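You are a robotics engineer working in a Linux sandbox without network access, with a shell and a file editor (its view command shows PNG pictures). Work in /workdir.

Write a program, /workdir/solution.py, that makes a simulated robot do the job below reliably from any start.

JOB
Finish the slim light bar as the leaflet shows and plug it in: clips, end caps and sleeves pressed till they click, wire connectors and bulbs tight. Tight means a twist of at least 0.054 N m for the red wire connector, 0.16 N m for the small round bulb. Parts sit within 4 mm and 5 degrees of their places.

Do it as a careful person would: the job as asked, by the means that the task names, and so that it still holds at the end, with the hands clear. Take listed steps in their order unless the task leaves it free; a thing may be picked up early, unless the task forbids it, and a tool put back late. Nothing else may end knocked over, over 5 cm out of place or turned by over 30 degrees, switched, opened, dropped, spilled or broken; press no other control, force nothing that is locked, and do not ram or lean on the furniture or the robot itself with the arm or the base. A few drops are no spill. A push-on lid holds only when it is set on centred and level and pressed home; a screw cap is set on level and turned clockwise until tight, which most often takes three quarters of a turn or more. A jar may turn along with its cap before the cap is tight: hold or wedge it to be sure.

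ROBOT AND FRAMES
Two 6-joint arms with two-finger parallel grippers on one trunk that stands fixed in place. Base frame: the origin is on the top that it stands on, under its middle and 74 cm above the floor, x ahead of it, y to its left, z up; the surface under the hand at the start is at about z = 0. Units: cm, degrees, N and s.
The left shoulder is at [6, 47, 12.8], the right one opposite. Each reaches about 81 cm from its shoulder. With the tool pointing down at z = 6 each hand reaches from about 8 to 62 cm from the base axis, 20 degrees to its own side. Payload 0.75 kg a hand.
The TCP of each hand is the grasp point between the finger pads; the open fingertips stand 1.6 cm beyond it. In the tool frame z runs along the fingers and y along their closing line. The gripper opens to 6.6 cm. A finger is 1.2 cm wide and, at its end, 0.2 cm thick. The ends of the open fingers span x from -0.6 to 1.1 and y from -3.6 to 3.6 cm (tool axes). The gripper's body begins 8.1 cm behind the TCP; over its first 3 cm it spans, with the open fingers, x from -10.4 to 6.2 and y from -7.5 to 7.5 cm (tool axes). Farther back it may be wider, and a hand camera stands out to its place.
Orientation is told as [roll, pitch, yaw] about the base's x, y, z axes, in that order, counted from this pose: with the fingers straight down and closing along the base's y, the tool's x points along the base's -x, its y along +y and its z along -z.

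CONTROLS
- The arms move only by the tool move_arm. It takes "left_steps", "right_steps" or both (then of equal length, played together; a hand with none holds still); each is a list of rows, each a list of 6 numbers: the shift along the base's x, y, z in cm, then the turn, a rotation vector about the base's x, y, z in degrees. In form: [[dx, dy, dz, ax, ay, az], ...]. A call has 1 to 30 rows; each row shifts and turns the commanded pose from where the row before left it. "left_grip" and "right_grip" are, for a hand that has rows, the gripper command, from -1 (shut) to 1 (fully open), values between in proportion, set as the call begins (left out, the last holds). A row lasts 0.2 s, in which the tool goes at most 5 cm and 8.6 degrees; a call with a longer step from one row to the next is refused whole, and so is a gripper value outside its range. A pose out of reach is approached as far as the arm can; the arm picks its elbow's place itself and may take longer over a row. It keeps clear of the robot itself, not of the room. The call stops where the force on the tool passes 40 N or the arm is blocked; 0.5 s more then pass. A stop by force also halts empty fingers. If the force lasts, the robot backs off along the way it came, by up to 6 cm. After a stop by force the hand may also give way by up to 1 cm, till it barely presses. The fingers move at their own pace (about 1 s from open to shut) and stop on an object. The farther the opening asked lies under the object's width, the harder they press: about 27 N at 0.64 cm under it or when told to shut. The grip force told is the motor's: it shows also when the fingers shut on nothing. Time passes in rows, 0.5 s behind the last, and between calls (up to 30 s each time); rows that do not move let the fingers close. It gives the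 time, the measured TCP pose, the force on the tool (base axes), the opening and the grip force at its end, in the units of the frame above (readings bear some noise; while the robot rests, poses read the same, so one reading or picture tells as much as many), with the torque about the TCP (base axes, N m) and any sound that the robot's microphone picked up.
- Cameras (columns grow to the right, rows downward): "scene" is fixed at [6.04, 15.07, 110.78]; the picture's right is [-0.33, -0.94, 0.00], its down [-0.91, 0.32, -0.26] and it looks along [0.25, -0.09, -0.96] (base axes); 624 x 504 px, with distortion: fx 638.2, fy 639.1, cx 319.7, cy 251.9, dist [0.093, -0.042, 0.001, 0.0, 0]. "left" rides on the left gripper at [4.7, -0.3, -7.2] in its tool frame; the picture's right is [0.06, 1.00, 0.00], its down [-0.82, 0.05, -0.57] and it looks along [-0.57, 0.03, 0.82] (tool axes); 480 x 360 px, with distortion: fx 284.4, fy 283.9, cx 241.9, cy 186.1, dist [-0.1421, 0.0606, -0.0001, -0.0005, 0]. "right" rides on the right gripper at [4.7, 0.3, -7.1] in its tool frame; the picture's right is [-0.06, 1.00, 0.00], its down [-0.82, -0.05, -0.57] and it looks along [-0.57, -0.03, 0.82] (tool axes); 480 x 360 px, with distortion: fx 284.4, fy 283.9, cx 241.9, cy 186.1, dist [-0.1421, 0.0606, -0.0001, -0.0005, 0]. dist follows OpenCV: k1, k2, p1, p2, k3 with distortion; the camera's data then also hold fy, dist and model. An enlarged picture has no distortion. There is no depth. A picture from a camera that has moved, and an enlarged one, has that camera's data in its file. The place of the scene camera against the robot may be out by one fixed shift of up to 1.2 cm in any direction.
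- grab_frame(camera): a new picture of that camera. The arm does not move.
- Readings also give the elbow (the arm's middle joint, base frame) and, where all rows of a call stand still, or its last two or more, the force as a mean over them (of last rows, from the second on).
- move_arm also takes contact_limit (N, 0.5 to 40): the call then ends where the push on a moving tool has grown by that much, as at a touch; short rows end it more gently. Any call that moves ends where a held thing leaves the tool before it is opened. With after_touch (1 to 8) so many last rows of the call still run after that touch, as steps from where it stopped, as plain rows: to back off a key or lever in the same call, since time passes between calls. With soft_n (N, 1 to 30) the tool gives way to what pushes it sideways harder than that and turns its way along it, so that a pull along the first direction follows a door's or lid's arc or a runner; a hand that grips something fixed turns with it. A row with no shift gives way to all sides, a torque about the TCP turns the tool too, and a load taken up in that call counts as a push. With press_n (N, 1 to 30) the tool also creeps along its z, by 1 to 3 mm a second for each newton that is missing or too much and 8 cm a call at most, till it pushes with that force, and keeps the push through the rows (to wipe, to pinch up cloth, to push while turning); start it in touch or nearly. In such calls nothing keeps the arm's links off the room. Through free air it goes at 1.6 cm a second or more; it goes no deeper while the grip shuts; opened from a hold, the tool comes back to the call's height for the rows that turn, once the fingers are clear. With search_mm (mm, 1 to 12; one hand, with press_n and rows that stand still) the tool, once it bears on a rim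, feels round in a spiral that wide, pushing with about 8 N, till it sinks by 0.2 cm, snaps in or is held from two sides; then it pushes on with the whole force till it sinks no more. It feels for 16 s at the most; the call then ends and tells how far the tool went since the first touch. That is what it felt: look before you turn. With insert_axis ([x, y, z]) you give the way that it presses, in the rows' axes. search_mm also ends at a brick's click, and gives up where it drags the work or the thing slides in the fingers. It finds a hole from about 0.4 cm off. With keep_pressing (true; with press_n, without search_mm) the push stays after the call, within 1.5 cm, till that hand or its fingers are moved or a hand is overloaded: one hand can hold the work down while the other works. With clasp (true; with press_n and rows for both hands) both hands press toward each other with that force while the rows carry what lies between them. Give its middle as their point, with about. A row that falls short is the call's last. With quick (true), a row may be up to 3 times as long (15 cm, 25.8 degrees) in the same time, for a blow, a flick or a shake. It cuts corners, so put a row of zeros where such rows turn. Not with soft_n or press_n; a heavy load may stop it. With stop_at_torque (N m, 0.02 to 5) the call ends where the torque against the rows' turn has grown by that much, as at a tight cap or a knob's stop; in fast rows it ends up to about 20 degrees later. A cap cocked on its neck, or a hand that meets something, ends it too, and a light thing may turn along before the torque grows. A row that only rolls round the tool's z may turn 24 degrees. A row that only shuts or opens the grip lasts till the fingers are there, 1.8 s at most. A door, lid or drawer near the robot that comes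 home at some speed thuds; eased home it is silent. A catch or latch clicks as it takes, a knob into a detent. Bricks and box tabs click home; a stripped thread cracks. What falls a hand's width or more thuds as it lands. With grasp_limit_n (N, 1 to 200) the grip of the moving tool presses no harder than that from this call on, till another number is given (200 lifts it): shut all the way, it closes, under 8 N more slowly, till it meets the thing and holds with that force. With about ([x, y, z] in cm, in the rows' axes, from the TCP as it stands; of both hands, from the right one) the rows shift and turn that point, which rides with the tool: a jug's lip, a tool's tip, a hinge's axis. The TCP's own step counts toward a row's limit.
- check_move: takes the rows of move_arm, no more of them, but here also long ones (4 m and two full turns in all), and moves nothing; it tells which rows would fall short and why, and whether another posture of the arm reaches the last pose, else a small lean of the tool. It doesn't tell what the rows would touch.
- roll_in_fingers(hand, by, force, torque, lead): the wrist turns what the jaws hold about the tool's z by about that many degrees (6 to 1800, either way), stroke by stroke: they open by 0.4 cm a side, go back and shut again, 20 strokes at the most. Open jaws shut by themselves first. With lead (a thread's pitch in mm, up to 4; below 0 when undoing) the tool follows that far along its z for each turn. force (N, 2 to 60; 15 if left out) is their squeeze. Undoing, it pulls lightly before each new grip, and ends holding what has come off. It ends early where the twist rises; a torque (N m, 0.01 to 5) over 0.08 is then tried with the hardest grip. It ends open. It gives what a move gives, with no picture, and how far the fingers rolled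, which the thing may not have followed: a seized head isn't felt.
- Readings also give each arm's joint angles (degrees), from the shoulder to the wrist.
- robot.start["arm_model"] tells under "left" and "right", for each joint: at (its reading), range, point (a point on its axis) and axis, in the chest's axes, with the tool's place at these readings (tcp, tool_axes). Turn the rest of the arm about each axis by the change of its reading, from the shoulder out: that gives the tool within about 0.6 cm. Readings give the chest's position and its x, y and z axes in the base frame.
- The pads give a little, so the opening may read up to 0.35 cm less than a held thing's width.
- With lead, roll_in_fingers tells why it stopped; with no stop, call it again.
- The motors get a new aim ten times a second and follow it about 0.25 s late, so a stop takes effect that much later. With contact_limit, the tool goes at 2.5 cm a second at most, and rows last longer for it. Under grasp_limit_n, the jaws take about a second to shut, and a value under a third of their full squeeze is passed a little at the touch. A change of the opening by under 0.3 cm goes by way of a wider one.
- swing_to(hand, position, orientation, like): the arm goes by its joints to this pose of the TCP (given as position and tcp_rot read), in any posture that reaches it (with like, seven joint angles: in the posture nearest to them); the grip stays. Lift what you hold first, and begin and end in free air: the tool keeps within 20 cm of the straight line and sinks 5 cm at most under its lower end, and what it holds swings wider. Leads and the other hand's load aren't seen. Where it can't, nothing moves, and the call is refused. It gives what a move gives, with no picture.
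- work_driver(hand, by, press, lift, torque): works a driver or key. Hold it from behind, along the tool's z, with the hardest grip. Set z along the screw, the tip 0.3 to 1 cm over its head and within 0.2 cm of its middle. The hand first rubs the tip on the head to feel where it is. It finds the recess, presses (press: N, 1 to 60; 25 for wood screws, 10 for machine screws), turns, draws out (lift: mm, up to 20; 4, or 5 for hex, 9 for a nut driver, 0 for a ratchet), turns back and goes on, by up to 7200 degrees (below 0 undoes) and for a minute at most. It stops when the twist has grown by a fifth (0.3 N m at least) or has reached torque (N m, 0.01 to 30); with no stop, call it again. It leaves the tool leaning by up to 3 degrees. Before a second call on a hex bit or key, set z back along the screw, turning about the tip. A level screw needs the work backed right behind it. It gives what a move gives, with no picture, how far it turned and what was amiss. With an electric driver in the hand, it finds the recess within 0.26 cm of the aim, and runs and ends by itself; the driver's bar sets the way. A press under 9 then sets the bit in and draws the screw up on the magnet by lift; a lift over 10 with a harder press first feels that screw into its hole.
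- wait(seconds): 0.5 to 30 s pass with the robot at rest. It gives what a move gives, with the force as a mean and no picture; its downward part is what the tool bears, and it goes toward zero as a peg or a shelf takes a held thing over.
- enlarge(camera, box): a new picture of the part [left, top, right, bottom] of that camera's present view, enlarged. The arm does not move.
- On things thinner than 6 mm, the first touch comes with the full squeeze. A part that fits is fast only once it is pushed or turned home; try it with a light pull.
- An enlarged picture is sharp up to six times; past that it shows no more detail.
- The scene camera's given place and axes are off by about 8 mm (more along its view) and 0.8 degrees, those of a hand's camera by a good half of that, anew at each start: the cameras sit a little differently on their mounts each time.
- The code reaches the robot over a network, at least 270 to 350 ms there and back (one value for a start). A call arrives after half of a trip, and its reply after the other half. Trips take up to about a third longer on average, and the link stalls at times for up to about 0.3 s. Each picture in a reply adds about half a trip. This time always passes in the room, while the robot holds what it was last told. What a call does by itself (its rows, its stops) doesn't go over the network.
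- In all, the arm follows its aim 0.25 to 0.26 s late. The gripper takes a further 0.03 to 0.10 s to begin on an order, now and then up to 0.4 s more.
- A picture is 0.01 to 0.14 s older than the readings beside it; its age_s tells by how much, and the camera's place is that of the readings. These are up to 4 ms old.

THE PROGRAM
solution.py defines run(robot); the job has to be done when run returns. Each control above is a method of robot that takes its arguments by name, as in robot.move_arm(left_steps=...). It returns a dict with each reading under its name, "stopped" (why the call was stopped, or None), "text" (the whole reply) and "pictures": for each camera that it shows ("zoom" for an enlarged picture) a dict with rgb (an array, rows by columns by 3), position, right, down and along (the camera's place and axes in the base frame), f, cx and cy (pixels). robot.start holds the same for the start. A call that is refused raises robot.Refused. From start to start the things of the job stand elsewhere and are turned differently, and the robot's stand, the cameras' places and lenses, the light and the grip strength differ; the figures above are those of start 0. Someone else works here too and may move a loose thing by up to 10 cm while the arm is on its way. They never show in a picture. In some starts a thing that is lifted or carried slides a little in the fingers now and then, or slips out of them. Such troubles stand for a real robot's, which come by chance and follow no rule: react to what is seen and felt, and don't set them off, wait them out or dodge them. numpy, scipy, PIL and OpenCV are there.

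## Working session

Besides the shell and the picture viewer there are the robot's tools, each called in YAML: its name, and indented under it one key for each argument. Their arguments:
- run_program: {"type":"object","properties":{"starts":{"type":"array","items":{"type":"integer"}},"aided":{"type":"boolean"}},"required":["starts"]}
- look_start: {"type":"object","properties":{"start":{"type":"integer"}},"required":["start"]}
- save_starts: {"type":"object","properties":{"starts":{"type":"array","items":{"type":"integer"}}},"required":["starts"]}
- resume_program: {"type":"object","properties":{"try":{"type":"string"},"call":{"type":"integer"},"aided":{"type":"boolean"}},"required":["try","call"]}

Start 0 reads:
t: 0.0
left_position: [33.53, 11.36, 22.9]
left_tcp_rot: [0.6, 0.5, 0.0]
left_force: [0.1, 0.7, -0.2]
left_ft_torque: [-0.01, -0.06, 0.0]
left_finger_gap: 6.59
left_grasp_force: 0.1
left_joint angles: [52.3, 19.4, 0.0, 63.4, 0.1, 98.0, 52.2]
left_elbow: [15.52, 34.65, 39.24]
right_position: [29.85, -19.15, 28.41]
right_tcp_rot: [-0.4, 0.3, 0.2]
right_force: [0.2, 0.7, 0.6]
right_ft_torque: [-0.02, 0.01, -0.01]
right_finger_gap: 6.6
right_grasp_force: 0.1
right_joint angles: [49.4, 2.8, 0.0, 75.9, 0.0, 101.9, 49.2]
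right_elbow: [10.88, -41.47, 42.73]
chest position: [-0.01, 0.01, 12.79]
chest axes: [[1.0, 0.0004, 0.0], [-0.0004, 1.0, 0.0], [0.0, 0.0, 1.0]]
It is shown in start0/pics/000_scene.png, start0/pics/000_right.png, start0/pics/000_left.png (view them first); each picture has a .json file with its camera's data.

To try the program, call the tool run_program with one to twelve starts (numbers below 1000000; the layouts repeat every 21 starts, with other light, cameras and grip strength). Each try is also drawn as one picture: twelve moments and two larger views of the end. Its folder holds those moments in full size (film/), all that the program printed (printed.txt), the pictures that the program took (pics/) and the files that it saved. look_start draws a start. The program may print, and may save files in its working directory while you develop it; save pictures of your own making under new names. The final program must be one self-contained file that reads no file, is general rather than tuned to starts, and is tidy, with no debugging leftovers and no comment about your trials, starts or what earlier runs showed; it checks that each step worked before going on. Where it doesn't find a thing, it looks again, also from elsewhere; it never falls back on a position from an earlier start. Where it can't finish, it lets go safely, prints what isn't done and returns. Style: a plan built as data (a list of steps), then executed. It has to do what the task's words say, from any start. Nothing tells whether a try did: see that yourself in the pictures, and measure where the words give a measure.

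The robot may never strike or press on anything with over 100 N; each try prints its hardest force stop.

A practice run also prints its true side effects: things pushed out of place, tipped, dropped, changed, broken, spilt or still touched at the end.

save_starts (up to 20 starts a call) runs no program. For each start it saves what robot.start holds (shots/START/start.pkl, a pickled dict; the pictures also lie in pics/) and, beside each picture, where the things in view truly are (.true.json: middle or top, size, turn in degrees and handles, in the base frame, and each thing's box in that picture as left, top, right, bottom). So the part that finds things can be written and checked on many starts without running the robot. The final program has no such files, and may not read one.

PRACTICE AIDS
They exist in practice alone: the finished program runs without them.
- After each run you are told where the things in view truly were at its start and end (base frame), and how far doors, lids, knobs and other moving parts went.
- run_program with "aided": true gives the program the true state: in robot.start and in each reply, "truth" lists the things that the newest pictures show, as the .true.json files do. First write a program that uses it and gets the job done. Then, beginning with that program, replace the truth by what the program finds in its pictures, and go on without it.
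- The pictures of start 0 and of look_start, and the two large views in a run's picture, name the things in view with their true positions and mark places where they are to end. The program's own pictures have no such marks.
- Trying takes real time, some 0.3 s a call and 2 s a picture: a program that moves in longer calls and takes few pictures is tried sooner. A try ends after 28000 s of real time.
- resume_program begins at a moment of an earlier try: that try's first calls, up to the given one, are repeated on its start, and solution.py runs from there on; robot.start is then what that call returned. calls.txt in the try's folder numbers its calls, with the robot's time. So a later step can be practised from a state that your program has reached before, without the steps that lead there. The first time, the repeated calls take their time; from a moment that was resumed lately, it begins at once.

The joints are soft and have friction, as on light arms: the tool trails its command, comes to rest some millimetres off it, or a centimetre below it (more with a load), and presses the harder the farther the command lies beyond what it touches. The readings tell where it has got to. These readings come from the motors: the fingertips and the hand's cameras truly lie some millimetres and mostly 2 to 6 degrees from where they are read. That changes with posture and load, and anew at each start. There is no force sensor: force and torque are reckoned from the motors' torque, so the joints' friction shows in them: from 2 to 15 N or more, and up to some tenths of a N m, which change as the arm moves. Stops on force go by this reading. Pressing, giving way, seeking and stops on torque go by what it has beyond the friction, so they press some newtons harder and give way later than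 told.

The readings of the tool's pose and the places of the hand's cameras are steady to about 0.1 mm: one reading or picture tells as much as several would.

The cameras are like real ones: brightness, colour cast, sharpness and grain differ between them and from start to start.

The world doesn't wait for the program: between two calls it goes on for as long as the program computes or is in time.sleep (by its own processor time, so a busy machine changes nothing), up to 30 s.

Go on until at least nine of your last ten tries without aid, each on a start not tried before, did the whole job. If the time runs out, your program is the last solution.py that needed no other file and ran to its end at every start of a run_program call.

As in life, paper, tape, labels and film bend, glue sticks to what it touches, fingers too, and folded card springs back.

```bash
cd /workdir; ls -laR . | head -50; cat start0/pics/*.json; nproc; free -g; python3 -c "import numpy, scipy, cv2, PIL; print(numpy.__version__, scipy.__version__, cv2.__version__, PIL.__version__)"; python3 --version
```

```text
.:
total 16
drwxr-xr-x  4 agent agent 4096 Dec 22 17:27 .
drwxr-xr-x 22 root  root  4096 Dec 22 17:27 ..
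drwxr-xr-x  2 agent agent 4096 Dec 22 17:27 pics
drwxr-xr-x  3 agent agent 4096 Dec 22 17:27 start0

./pics:
total 8
drwxr-xr-x 2 agent agent 4096 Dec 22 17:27 .
drwxr-xr-x 4 agent agent 4096 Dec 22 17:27 ..

./start0:
total 12
drwxr-xr-x 3 agent agent 4096 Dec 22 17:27 .
drwxr-xr-x 4 agent agent 4096 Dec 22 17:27 ..
drwxr-xr-x 2 agent agent 4096 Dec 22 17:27 pics

./start0/pics:
total 892
drwxr-xr-x 2 agent agent   4096 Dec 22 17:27 .
drwxr-xr-x 3 agent agent   4096 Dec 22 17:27 ..
-rw-r--r-- 1 agent agent    272 Jan  1  1970 000_left.json
-rw-r--r-- 1 agent agent 226564 Jan  1  1970 000_left.png
-rw-r--r-- 1 agent agent    277 Jan  1  1970 000_right.json
-rw-r--r-- 1 agent agent 229961 Jan  1  1970 000_right.png
-rw-r--r-- 1 agent agent    266 Jan  1  1970 000_scene.json
-rw-r--r-- 1 agent agent 427014 Jan  1  1970 000_scene.png
{"position": [28.8, 10.93, 30.1], "right": [-0.0605, 0.9981, 0.0125], "down": [0.8222, 0.0428, 0.5675], "along": [0.566, 0.0446, -0.8232], "f": 284.4, "cx": 241.9, "cy": 186.1, "fy": 283.9, "dist": [-0.1421, 0.0606, -0.0001, -0.0005, 0], "model": "radial", "age_s": 0.093}{"position": [25.17, -18.81, 35.57], "right": [0.0554, 0.9985, -0.0064], "down": [0.8203, -0.0418, 0.5703], "along": [0.5691, -0.0368, -0.8214], "f": 284.4, "cx": 241.9, "cy": 186.1, "fy": 283.9, "dist": [-0.1421, 0.0606, -0.0001, -0.0005, 0], "model": "radial", "age_s": 0.11}{"position": [6.04, 15.07, 110.78], "right": [-0.3318, -0.9433, 0.0], "down": [-0.9099, 0.32, -0.2639], "along": [0.2489, -0.0876, -0.9646], "f": 638.2, "cx": 319.7, "cy": 251.9, "fy": 639.1, "dist": [0.093, -0.042, 0.001, 0.0, 0], "model": "radial", "age_s": 0.092}2
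               total        used        free      shared  buff/cache   available
Mem:               3           0           3           0           0           3
Swap:              0           0           0
2.3.5 1.16.1 4.12.0 12.3.0
Python 3.13.15
```

View /workdir/start0/pics/000_scene.png

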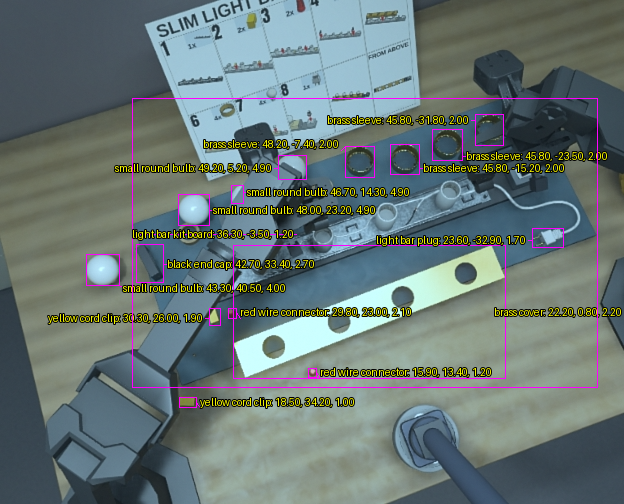

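View /workdir/start0/pics/000_right.png

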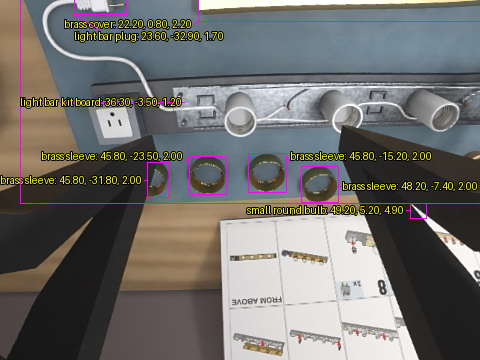

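View /workdir/start0/pics/000_left.png

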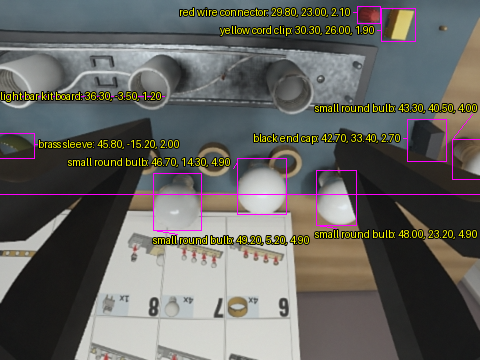

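save_starts:
  starts: [0,1,2,3,4,5,6,7,8,9,10,11,12,13,14,15,16,17,18,19]

```text
shots/0: start.pkl, pics/000_scene.true.json, pics/000_right.true.json, pics/000_left.true.json
shots/1: start.pkl, pics/000_scene.true.json, pics/000_right.true.json, pics/000_left.true.json
shots/2: start.pkl, pics/000_scene.true.json, pics/000_right.true.json, pics/000_left.true.json
shots/3: start.pkl, pics/000_scene.true.json, pics/000_right.true.json, pics/000_left.true.json
shots/4: start.pkl, pics/000_scene.true.json, pics/000_right.true.json, pics/000_left.true.json
shots/5: start.pkl, pics/000_scene.true.json, pics/000_right.true.json, pics/000_left.true.json
shots/6: start.pkl, pics/000_scene.true.json, pics/000_right.true.json, pics/000_left.true.json
shots/7: start.pkl, pics/000_scene.true.json, pics/000_right.true.json, pics/000_left.true.json
shots/8: start.pkl, pics/000_scene.true.json, pics/000_right.true.json, pics/000_left.true.json
shots/9: start.pkl, pics/000_scene.true.json, pics/000_right.true.json, pics/000_left.true.json
shots/10: start.pkl, pics/000_scene.true.json, pics/000_right.true.json, pics/000_left.true.json
shots/11: start.pkl, pics/000_scene.true.json, pics/000_right.true.json, pics/000_left.true.json
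shots/12: start.pkl, pics/000_scene.true.json, pics/000_right.true.json, pics/000_left.true.json
shots/13: start.pkl, pics/000_scene.true.json, pics/000_right.true.json, pics/000_left.true.json
shots/14: start.pkl, pics/000_scene.true.json, pics/000_right.true.json, pics/000_left.true.json
shots/15: start.pkl, pics/000_scene.true.json, pics/000_right.true.json, pics/000_left.true.json
shots/16: start.pkl, pics/000_scene.true.json, pics/000_right.true.json, pics/000_left.true.json
shots/17: start.pkl, pics/000_scene.true.json, pics/000_right.true.json, pics/000_left.true.json
shots/18: start.pkl, pics/000_scene.true.json, pics/000_right.true.json, pics/000_left.true.json
shots/19: start.pkl, pics/000_scene.true.json, pics/000_right.true.json, pics/000_left.true.json
```

```bash
cd /workdir; ls; ls -R shots/0; cat shots/0/pics/*scene*.true.json; python3 -c "
import pickle
d=pickle.load(open('shots/0/start.pkl','rb'))
for k,v in d.items():
    if k=='pictures':
        for c,p in v.items(): print(c,{a:(b if a!='rgb' else b.shape) for a,b in p.items()})
    else: print(k,repr(v))
"
```

```text
pics
shots
start0
shots/0:
pics
start.pkl

shots/0/pics:
000_left.json
000_left.png
000_left.true.json
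000_right.json
000_right.png
000_right.true.json
000_scene.json
000_scene.png
000_scene.true.json
{"time_s": 0.0, "things": [{"name": "brass cover", "centre": [22.2, 0.8, 2.2], "size": [46.4, 5.8, 3.6], "yaw": 91.0, "tilt": 9, "foot_top_z": [0.0, 4.5], "box": [233, 245, 505, 378]}, {"name": "yellow cord clip", "centre": [18.5, 34.2, 1.0], "size": [1.4, 2.4, 1.9], "yaw": 158.0, "tilt": 0, "foot_top_z": [0.0, 1.9], "box": [179, 397, 196, 407]}, {"name": "red wire connector", "centre": [15.9, 13.4, 1.2], "size": [1.4, 1.4, 2.4], "yaw": -175.0, "tilt": 0, "foot_top_z": [0.0, 2.4], "box": [308, 368, 316, 377]}, {"name": "black end cap", "centre": [42.7, 33.4, 2.7], "size": [1.6, 5.8, 3.6], "yaw": 101.0, "tilt": 0, "foot_top_z": [0.9, 4.5], "box": [136, 244, 163, 282]}, {"name": "yellow cord clip", "centre": [30.3, 26.0, 1.9], "size": [1.4, 2.4, 1.9], "yaw": -90.0, "tilt": 0, "foot_top_z": [0.9, 2.8], "box": [209, 308, 220, 325]}, {"name": "red wire connector", "centre": [29.8, 23.0, 2.1], "size": [1.4, 1.4, 2.4], "yaw": 94.0, "tilt": 0, "foot_top_z": [0.9, 3.3], "box": [228, 308, 236, 318]}, {"name": "brass sleeve", "centre": [48.2, -7.4, 2.0], "size": [5.0, 5.0, 2.2], "yaw": -109.0, "tilt": 0, "foot_top_z": [0.9, 3.2], "box": [345, 146, 374, 177]}, {"name": "small round bulb", "centre": [43.3, 40.5, 4.0], "size": [5.2, 5.2, 7.9], "yaw": -109.0, "tilt": 0, "foot_top_z": [0.0, 7.9], "box": [86, 254, 119, 285]}, {"name": "brass sleeve", "centre": [45.8, -15.2, 2.0], "size": [5.0, 5.0, 2.2], "yaw": -90.0, "tilt": 0, "foot_top_z": [0.9, 3.2], "box": [390, 144, 419, 174]}, {"name": "small round bulb", "centre": [48.0, 23.2, 4.9], "size": [5.2, 5.2, 7.9], "yaw": -160.0, "tilt": 0, "foot_top_z": [0.9, 8.8], "box": [178, 194, 209, 225]}, {"name": "brass sleeve", "centre": [45.8, -23.5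, 2.0], "size": [5.0, 5.0, 2.2], "yaw": -90.0, "tilt": 0, "foot_top_z": [0.9, 3.2], "box": [432, 129, 462, 160]}, {"name": "small round bulb", "centre": [46.7, 14.3, 4.9], "size": [5.2, 5.2, 7.9], "yaw": 106.0, "tilt": 0, "foot_top_z": [0.9, 8.8], "box": [231, 185, 243, 203]}, {"name": "brass sleeve", "centre": [45.8, -31.8, 2.0], "size": [5.0, 5.0, 2.2], "yaw": -90.0, "tilt": 0, "foot_top_z": [0.9, 3.2], "box": [475, 114, 503, 145]}, {"name": "small round bulb", "centre": [49.2, 5.2, 4.9], "size": [5.2, 5.2, 7.9], "yaw": -11.0, "tilt": 0, "foot_top_z": [0.9, 8.8], "box": [278, 155, 306, 179]}, {"name": "light bar plug", "centre": [23.6, -32.9, 1.7], "size": [2.3, 1.5, 5.0], "yaw": 180.0, "tilt": 90, "foot_top_z": [0.9, 2.4], "box": [532, 228, 563, 247]}, {"name": "light bar kit board", "centre": [36.3, -3.5, 1.2], "size": [76.0, 30.0, 2.3], "yaw": -90.0, "tilt": 0, "foot_top_z": [0.0, 2.3], "box": [132, 98, 597, 387]}]}stopped None
text 't: 0.0\nleft_position: [33.53, 11.36, 22.9]\nleft_tcp_rot: [0.6, 0.5, 0.0]\nleft_force: [0.1, 0.7, -0.2]\nleft_ft_torque: [-0.01, -0.06, 0.0]\nleft_finger_gap: 6.59\nleft_grasp_force: 0.1\nleft_joint angles: [52.3, 19.4, 0.0, 63.4, 0.1, 98.0, 52.2]\nleft_elbow: [15.52, 34.65, 39.24]\nright_position: [29.85, -19.15, 28.41]\nright_tcp_rot: [-0.4, 0.3, 0.2]\nright_force: [0.2, 0.7, 0.6]\nright_ft_torque: [-0.02, 0.01, -0.01]\nright_finger_gap: 6.6\nright_grasp_force: 0.1\nright_joint angles: [49.4, 2.8, 0.0, 75.9, 0.0, 101.9, 49.2]\nright_elbow: [10.88, -41.47, 42.73]\nchest position: [-0.01, 0.01, 12.79]\nchest axes: [[1.0, 0.0004, 0.0], [-0.0004, 1.0, 0.0], [0.0, 0.0, 1.0]]'
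t 0.0
left_position [33.53, 11.36, 22.9]
left_tcp_rot [0.6, 0.5, 0.0]
left_force [0.1, 0.7, -0.2]
left_ft_torque [-0.01, -0.06, 0.0]
left_finger_gap 6.59
left_grasp_force 0.1
left_joint angles [52.3, 19.4, 0.0, 63.4, 0.1, 98.0, 52.2]
left_elbow [15.52, 34.65, 39.24]
right_position [29.85, -19.15, 28.41]
right_tcp_rot [-0.4, 0.3, 0.2]
right_force [0.2, 0.7, 0.6]
right_ft_torque [-0.02, 0.01, -0.01]
right_finger_gap 6.6
right_grasp_force 0.1
right_joint angles [49.4, 2.8, 0.0, 75.9, 0.0, 101.9, 49.2]
right_elbow [10.88, -41.47, 42.73]
chest position [-0.01, 0.01, 12.79]
chest axes [[1.0, 0.0004, 0.0], [-0.0004, 1.0, 0.0], [0.0, 0.0, 1.0]]
scene {'position': array([  6.04,  15.07, 110.78]), 'right': array([-0.3318, -0.9433,  0.    ]), 'down': array([-0.9099,  0.32  , -0.2639]), 'along': array([ 0.2489, -0.0876, -0.9646]), 'f': 638.2, 'cx': 319.7, 'cy': 251.9, 'fy': 639.1, 'dist': array([ 0.093, -0.042,  0.001,  0.   ,  0.   ]), 'model': 'radial', 'age_s': 0.092, 'rgb': (504, 624, 3)}
right {'position': array([ 25.17, -18.81,  35.57]), 'right': array([ 0.0554,  0.9985, -0.0064]), 'down': array([ 0.8203, -0.0418,  0.5703]), 'along': array([ 0.5691, -0.0368, -0.8214]), 'f': 284.4, 'cx': 241.9, 'cy': 186.1, 'fy': 283.9, 'dist': array([-1.421e-01,  6.060e-02, -1.000e-04, -5.000e-04,  0.000e+00]), 'model': 'radial', 'age_s': 0.11, 'rgb': (360, 480, 3)}
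left {'position': array([28.8 , 10.93, 30.1 ]), 'right': array([-0.0605,  0.9981,  0.0125]), 'down': array([0.8222, 0.0428, 0.5675]), 'along': array([ 0.566 ,  0.0446, -0.8232]), 'f': 284.4, 'cx': 241.9, 'cy': 186.1, 'fy': 283.9, 'dist': array([-1.421e-01,  6.060e-02, -1.000e-04, -5.000e-04,  0.000e+00]), 'model': 'radial', 'age_s': 0.093, 'rgb': (360, 480, 3)}
arm_model {'left': {'at': [52.3, 19.4, 0.0, 63.43, 0.07, 98.01, 52.23], 'range': [[-175.0, 175.0], [-104.0, 70.0], [0.0, 0.0], [2.0, 178.0], [-175.0, 175.0], [-105.0, 126.0], [-175.0, 175.0]], 'point': [[6.0, 47.0, -4.8], [6.0, 47.0, 0.0], [6.0, 47.0, 0.0], [15.53, 34.67, 26.32], [27.66, 18.97, 28.82], [33.73, 11.12, 30.06], [33.63, 11.23, 19.59]], 'axis': [[0.0, 0.0, -1.0], [0.7913, 0.6115, 0.0], [0.0, 0.0, 0.0], [0.7913, 0.6115, 0.0], [-0.6067, 0.7851, -0.1248], [0.7913, 0.6114, -0.0012], [0.0099, -0.0109, 0.9999]], 'slides': [False, False, False, False, False, False, False], 'tcp': [33.54, 11.34, 10.09], 'tool_axes': [[-1.0, 0.0006, 0.0091], [0.0007, 0.9999, 0.0109], [-0.0091, 0.0109, -0.9999]]}, 'right': {'at': [49.44, 2.8, 0.0, 75.85, 0.02, 101.89, 49.23], 'range': [[-175.0, 175.0], [-104.0, 70.0], [0.0, 0.0], [2.0, 178.0], [-175.0, 175.0], [-105.0, 126.0], [-175.0, 175.0]], 'point': [[6.0, -47.0, -4.8], [6.0, -47.0, 0.0], [6.0, -47.0, 0.0], [10.82, -41.37, 29.68], [23.57, -26.47, 33.61], [29.95, -19.02, 35.58], [29.88, -19.09, 25.11]], 'axis': [[0.0, 0.0, 1.0], [-0.7597, 0.6502, 0.0], [0.0, 0.0, 0.0], [-0.7597, 0.6502, 0.0], [0.6375, 0.7449, 0.1967], [-0.7598, 0.6502, 0.0003], [-0.0063, -0.007, -1.0]], 'slides': [False, False, False, False, False, False, False], 'tcp': [29.83, -19.16, 15.61], 'tool_axes': [[-1.0, -0.003, 0.0056], [-0.0031, 1.0, -0.0069], [-0.0055, -0.007, -1.0]]}}
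```

```bash
cd /workdir; python3 -c "
from PIL import Image
for g in range(5):
    W=Image.new('RGB',(624*2,504*2))
    for i in range(4):
        s=g*4+i
        W.paste(Image.open(f'shots/{s}/pics/000_scene.png'),((i%2)*624,(i//2)*504))
    W.save(f'pics/scenes{g}.png')
"
cat > solution.py <<'E'
def run(robot):
    r = robot.move_arm(left_steps=[[-0.5,2,1,0,0,0]]*12, right_steps=[[-0.5,-2,1,0,0,0]]*12)
    print(r['text'])
    print(r.keys(), r['pictures'].keys())
    for box in ([140,0,430,190],[140,0,290,100],[280,0,430,100],[160,80,310,190],[280,50,430,160],[200,200,350,320],[330,170,480,290],[450,140,600,260]):
        r = robot.enlarge(camera='scene', box=box)
        print(r['text'])
        print({k:(v if k!='rgb' else v.shape) for k,v in r['pictures']['zoom'].items()})
E
```

```text
(no output)
```

run_program:
  starts: [0]

```text
start 0: the program ran to its end; ended at 8 s after 9 calls; force stops 0; side effects: none; picture: runs/002_start0/film.png
truly, at the start (base frame, cm): brass cover middle [22.2, 0.8, 2.2], turned 91.0 degrees; yellow cord clip middle [18.5, 34.2, 1.0], turned 158.0 degrees; red wire connector middle [15.9, 13.4, 1.2], turned -175.0 degrees; black end cap middle [42.7, 33.4, 2.7], turned 101.0 degrees; yellow cord clip middle [30.3, 26.0, 1.9], turned -90.0 degrees; red wire connector middle [29.8, 23.0, 2.1], turned 94.0 degrees; brass sleeve middle [48.2, -7.4, 2.0], turned -109.0 degrees; small round bulb middle [43.3, 40.5, 4.0], turned -109.0 degrees; brass sleeve middle [45.8, -15.2, 2.0], turned -90.0 degrees; small round bulb middle [48.0, 23.2, 4.9], turned -160.0 degrees; brass sleeve middle [45.8, -23.5, 2.0], turned -90.0 degrees; small round bulb middle [46.7, 14.3, 4.9], turned 106.0 degrees; brass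 sleeve middle [45.8, -31.8, 2.0], turned -90.0 degrees; small round bulb middle [49.2, 5.2, 4.9], turned -11.0 degrees; light bar plug middle [23.6, -32.9, 1.7], turned 180.0 degrees; light bar kit board middle [36.3, -3.5, 1.2], turned -90.0 degrees
truly, at the end (base frame, cm): brass cover middle [22.2, 0.8, 2.2], turned 91.0 degrees; yellow cord clip middle [18.5, 34.2, 1.0], turned 158.0 degrees; red wire connector middle [15.9, 13.4, 1.2], turned -175.0 degrees; black end cap middle [42.7, 33.4, 2.7], turned 101.0 degrees; yellow cord clip middle [30.3, 26.0, 1.9], turned -90.0 degrees; red wire connector middle [29.8, 23.0, 2.1], turned 94.0 degrees; black end cap middle [50.4, -37.6, 2.7], turned 65.0 degrees; brass sleeve middle [48.2, -7.4, 2.0], turned -109.0 degrees; small round bulb middle [43.3, 40.5, 4.0], turned -109.0 degrees; brass sleeve middle [45.8, -15.2, 2.0], turned -90.0 degrees; small round bulb middle [48.0, 23.2, 4.9], turned -160.0 degrees; brass sleeve middle [45.8, -23.5, 2.0], turned -90.0 degrees; small round bulb middle [46.7, 14.3, 4.9], turned 106.0 degrees; brass sleeve middle [45.8, -31.8, 2.0], turned -90.0 degrees; small round bulb middle [49.2, 5.2, 4.9], turned -11.0 degrees; light bar plug middle [23.6, -32.9, 1.7], turned 180.0 degrees
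tool's z of", 'chest position', 'chest axes', 'pictures']) dict_keys([])
2.16 times; it has an f, cx and cy of its own
{'position': array([  6.04,  15.07, 110.78]), 'right': array([-0.3318, -0.9433,  0.    ]), 'down': array([-0.9099,  0.32  , -0.2639]), 'along': array([ 0.2489, -0.0876, -0.9646]), 'f': 1381.6, 'cx': 386.0, 'cy': 550.7, 'age_s': 0.109, 'rgb': (503, 624, 3)}
4.21 times; it has an f, cx and cy of its own
{'position': array([  6.04,  15.07, 110.78]), 'right': array([-0.3318, -0.9433,  0.    ]), 'down': array([-0.9099,  0.32  , -0.2639]), 'along': array([ 0.2489, -0.0876, -0.9646]), 'f': 2683.8, 'cx': 747.1, 'cy': 1069.8, 'age_s': 0.098, 'rgb': (503, 624, 3)}
4.19 times; it has an f, cx and cy of its own
{'position': array([  6.04,  15.07, 110.78]), 'right': array([-0.3318, -0.9433,  0.    ]), 'down': array([-0.9099,  0.32  , -0.2639]), 'along': array([ 0.2489, -0.0876, -0.9646]), 'f': 2672.1, 'cx': 165.4, 'cy': 1065.2, 'age_s': 0.117, 'rgb': (503, 624, 3)}
4.19 times; it has an f, cx and cy of its own
{'position': array([  6.04,  15.07, 110.78]), 'right': array([-0.3318, -0.9433,  0.    ]), 'down': array([-0.9099,  0.32  , -0.2639]), 'along': array([ 0.2489, -0.0876, -0.9646]), 'f': 2672.1, 'cx': 664.3, 'cy': 737.6, 'age_s': 0.096, 'rgb': (503, 624, 3)}
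4.18 times; it has an f, cx and cy of its own
{'position': array([  6.04,  15.07, 110.78]), 'right': array([-0.3318, -0.9433,  0.    ]), 'down': array([-0.9099,  0.32  , -0.2639]), 'along': array([ 0.2489, -0.0876, -0.9646]), 'f': 2665.0, 'cx': 165.3, 'cy': 859.8, 'age_s': 0.092, 'rgb': (503, 624, 3)}
4.17 times; it has an f, cx and cy of its own
{'position': array([  6.04,  15.07, 110.78]), 'right': array([-0.3318, -0.9433,  0.    ]), 'down': array([-0.9099,  0.32  , -0.2639]), 'along': array([ 0.2489, -0.0876, -0.9646]), 'f': 2662.1, 'cx': 497.6, 'cy': 217.8, 'age_s': 0.097, 'rgb': (503, 624, 3)}
4.18 times; it has an f, cx and cy of its own
{'position': array([  6.04,  15.07, 110.78]), 'right': array([-0.3318, -0.9433,  0.    ]), 'down': array([-0.9099,  0.32  , -0.2639]), 'along': array([ 0.2489, -0.0876, -0.9646]), 'f': 2670.7, 'cx': -43.2, 'cy': 342.9, 'age_s': 0.096, 'rgb': (503, 624, 3)}
4.22 times; it has an f, cx and cy of its own
{'position': array([  6.04,  15.07, 110.78]), 'right': array([-0.3318, -0.9433,  0.    ]), 'down': array([-0.9099,  0.32  , -0.2639]), 'along': array([ 0.2489, -0.0876, -0.9646]), 'f': 2694.0, 'cx': -544.0, 'cy': 468.9, 'age_s': 0.092, 'rgb': (503, 624, 3)}
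```

View /workdir/pics/scenes0.png

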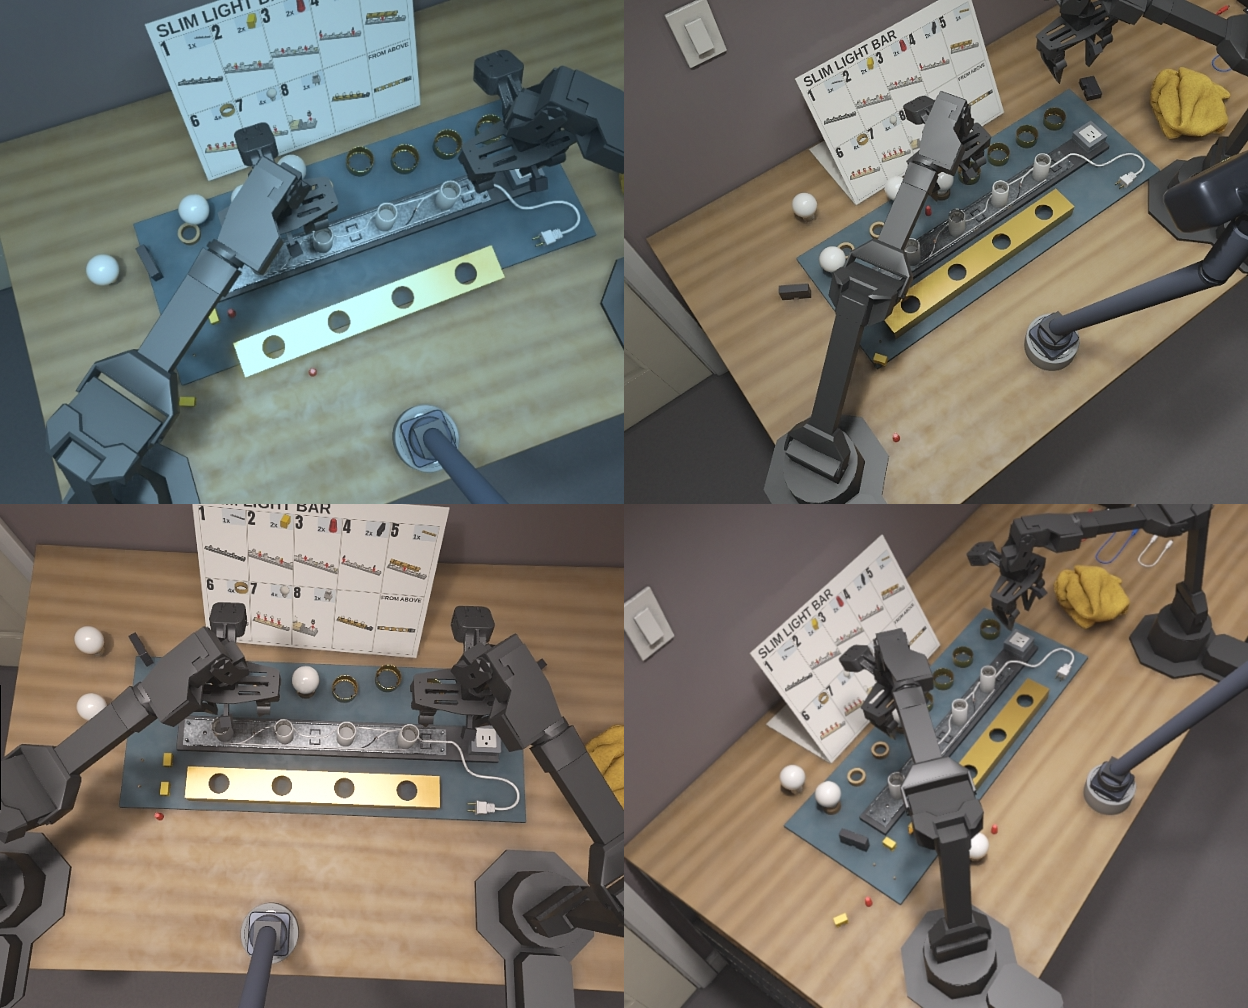

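```bash
cd /workdir; ls -R runs/002_start0; cat runs/002_start0/calls.txt; head -c 3000 runs/002_start0/printed.txt
```

```text
runs/002_start0:
calls.txt
film
film.png
pics
printed.txt
solution.py

runs/002_start0/film:
00_0s.png
01_0s.png
02_0s.png
03_5s.png
04_5s.png
05_5s.png
06_5s.png
07_5s.png
08_5s.png
09_8s.png
10_8s.png
11_8s.png

runs/002_start0/pics:
000_left.json
000_left.png
000_right.json
000_right.png
000_scene.json
000_scene.png
002_zoom.json
002_zoom.png
003_zoom.json
003_zoom.png
004_zoom.json
004_zoom.png
005_zoom.json
005_zoom.png
007_zoom.json
007_zoom.png
008_zoom.json
008_zoom.png
009_zoom.json
009_zoom.png
010_zoom.json
010_zoom.png
1 3.2 s move_arm
2 3.6 s enlarge
3 4.1 s enlarge
4 4.6 s enlarge
5 5.2 s enlarge
6 5.8 s enlarge
7 6.4 s enlarge
8 6.9 s enlarge
9 7.5 s enlarge
t: 3.2
left_position: [27.9, 34.95, 35.1]
left_tcp_rot: [0.5, 1.0, 0.0]
left_force: [6.0, -5.0, 5.1]
left_ft_torque: [-0.05, -0.3, 0.07]
left_finger_gap: 6.59
left_grasp_force: 0.0
left_joint angles: [28.8, -15.4, 0.0, 82.3, 0.0, 114.2, 28.8]
left_elbow: [4.0, 48.08, 43.56]
right_position: [24.49, -42.41, 39.83]
right_tcp_rot: [-0.1, 1.2, 0.1]
right_force: [1.1, 1.4, -9.2]
right_ft_torque: [0.02, -0.38, -0.04]
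right_finger_gap: 6.6
right_grasp_force: 0.0
right_joint angles: [13.8, -21.2, 0.0, 77.0, 0.2, 125.5, 13.8]
right_elbow: [0.55, -48.15, 42.98]
right hand out of reach, approached as far as the arm can: row 12 (row 12: joint 5 at its end (1 is at the shoulder); short by 0.9 cm and 0.0 degrees)
left joints allow a turn about the tool's z of: [200.0, -140.0]
right joints allow a turn about the tool's z of: [160.0, -180.0]
chest position: [-0.01, 0.01, 12.79]
chest axes: [[1.0, 0.0, 0.0], [0.0, 1.0, 0.0], [0.0, 0.0, 1.0]]
dict_keys(['stopped', 'text', 't', 'left_position', 'left_tcp_rot', 'left_force', 'left_ft_torque', 'left_finger_gap', 'left_grasp_force', 'left_joint angles', 'left_elbow', 'right_position', 'right_tcp_rot', 'right_force', 'right_ft_torque', 'right_finger_gap', 'right_grasp_force', 'right_joint angles', 'right_elbow', 'right hand out of reach, approached as far as the arm can', "left joints allow a turn about the tool's z of", "right joints allow a turn about the tool's z of", 'chest position', 'chest axes', 'pictures']) dict_keys([])
2.16 times; it has an f, cx and cy of its own
{'position': array([  6.04,  15.07, 110.78]), 'right': array([-0.3318, -0.9433,  0.    ]), 'down': array([-0.9099,  0.32  , -0.2639]), 'along': array([ 0.2489, -0.0876, -0.9646]), 'f': 1381.6, 'cx': 386.0, 'cy': 550.7, 'age_s': 0.109, 'rgb': (503, 624, 3)}
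4.21 times; it has an f, cx and cy of its own
{'position': array([  6.04,  15.07, 110.78]), 'right': array([-0.3318, -0.9433,  0.    ]), 'down': array([-0.9099,  0.32  , -0.2639]), 'along': array([ 0.2489, -0.0876, -0.9646]), 'f': 2683.8, 'cx': 747.1, 'cy': 1069.8, 'age_s': 0.098, 'rgb': (503, 624, 3)}
4.19 times; it has an f, cx and cy of its own
{'position': array([  6.04,  15.07, 110.78]), 'right': array([-0.3318, -0.9433,  0.    ]), 'down': array([-0.9099,  0.32  , -0.2639]), 'along': array([ 0.2489, -0.0876, -0.9646]), 'f': 2672.1, 'cx': 165.4, 'cy': 1065.2, 'age_s': 0.117, 'rgb': (503, 624, 3)}
4.19 times; it has an f, cx and cy of its own
{'position': array([  6.04,  15.07, 110.78]), 'right': array([-0.3318, -0.9433,  0.    ]), 'down': array([-0.9099,  0.32  , -0.2639]), 'along': array([ 0.2489, -0.0876, -0.9646]), 'f': 2672.1, 'cx': 664.3, 'cy': 737.6, 'age_s': 0.096, 'rgb': (503, 624, 3)}
4.18 times; it has an f, cx and cy of its own
{'position': array([  6.04,  15.07, 110.78]), 'right': array([-0.3318, -0.9433,  0.    ]), 'down': array([-0.9099,  0.32  , -0.2639]), 'along': array([ 0.2489, -0.0876, -0.9646]), 'f': 2665.0, 'cx': 165.3, 'cy': 859.8, 'age_s': 0.092, 'rgb': (503, 624, 3)}
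4.1
```

```bash
cd /workdir; cat > mont.py <<'E'
import sys
from PIL import Image
def mont(out, files, cols=2, scale=1.0):
    ims=[Image.open(f).convert('RGB') for f in files]
    if scale!=1: ims=[i.resize((int(i.width*scale),int(i.height*scale)),Image.LANCZOS) for i in ims]
    w=max(i.width for i in ims);h=max(i.height for i in ims)
    rows=(len(ims)+cols-1)//cols
    W=Image.new('RGB',(w*cols,h*rows))
    for k,i in enumerate(ims): W.paste(i,((k%cols)*w,(k//cols)*h))
    W.save(out)
if __name__=='__main__':
    mont(sys.argv[1],sys.argv[4:],int(sys.argv[2]),float(sys.argv[3]))
E
P=runs/002_start0/pics; python3 mont.py pics/a.png 2 1.3 $P/002_zoom.png $P/003_zoom.png $P/004_zoom.png $P/005_zoom.png;  python3 mont.py pics/b.png 2 1.3 $P/007_zoom.png $P/008_zoom.png $P/009_zoom.png $P/010_zoom.png
```

```text
(no output)
```

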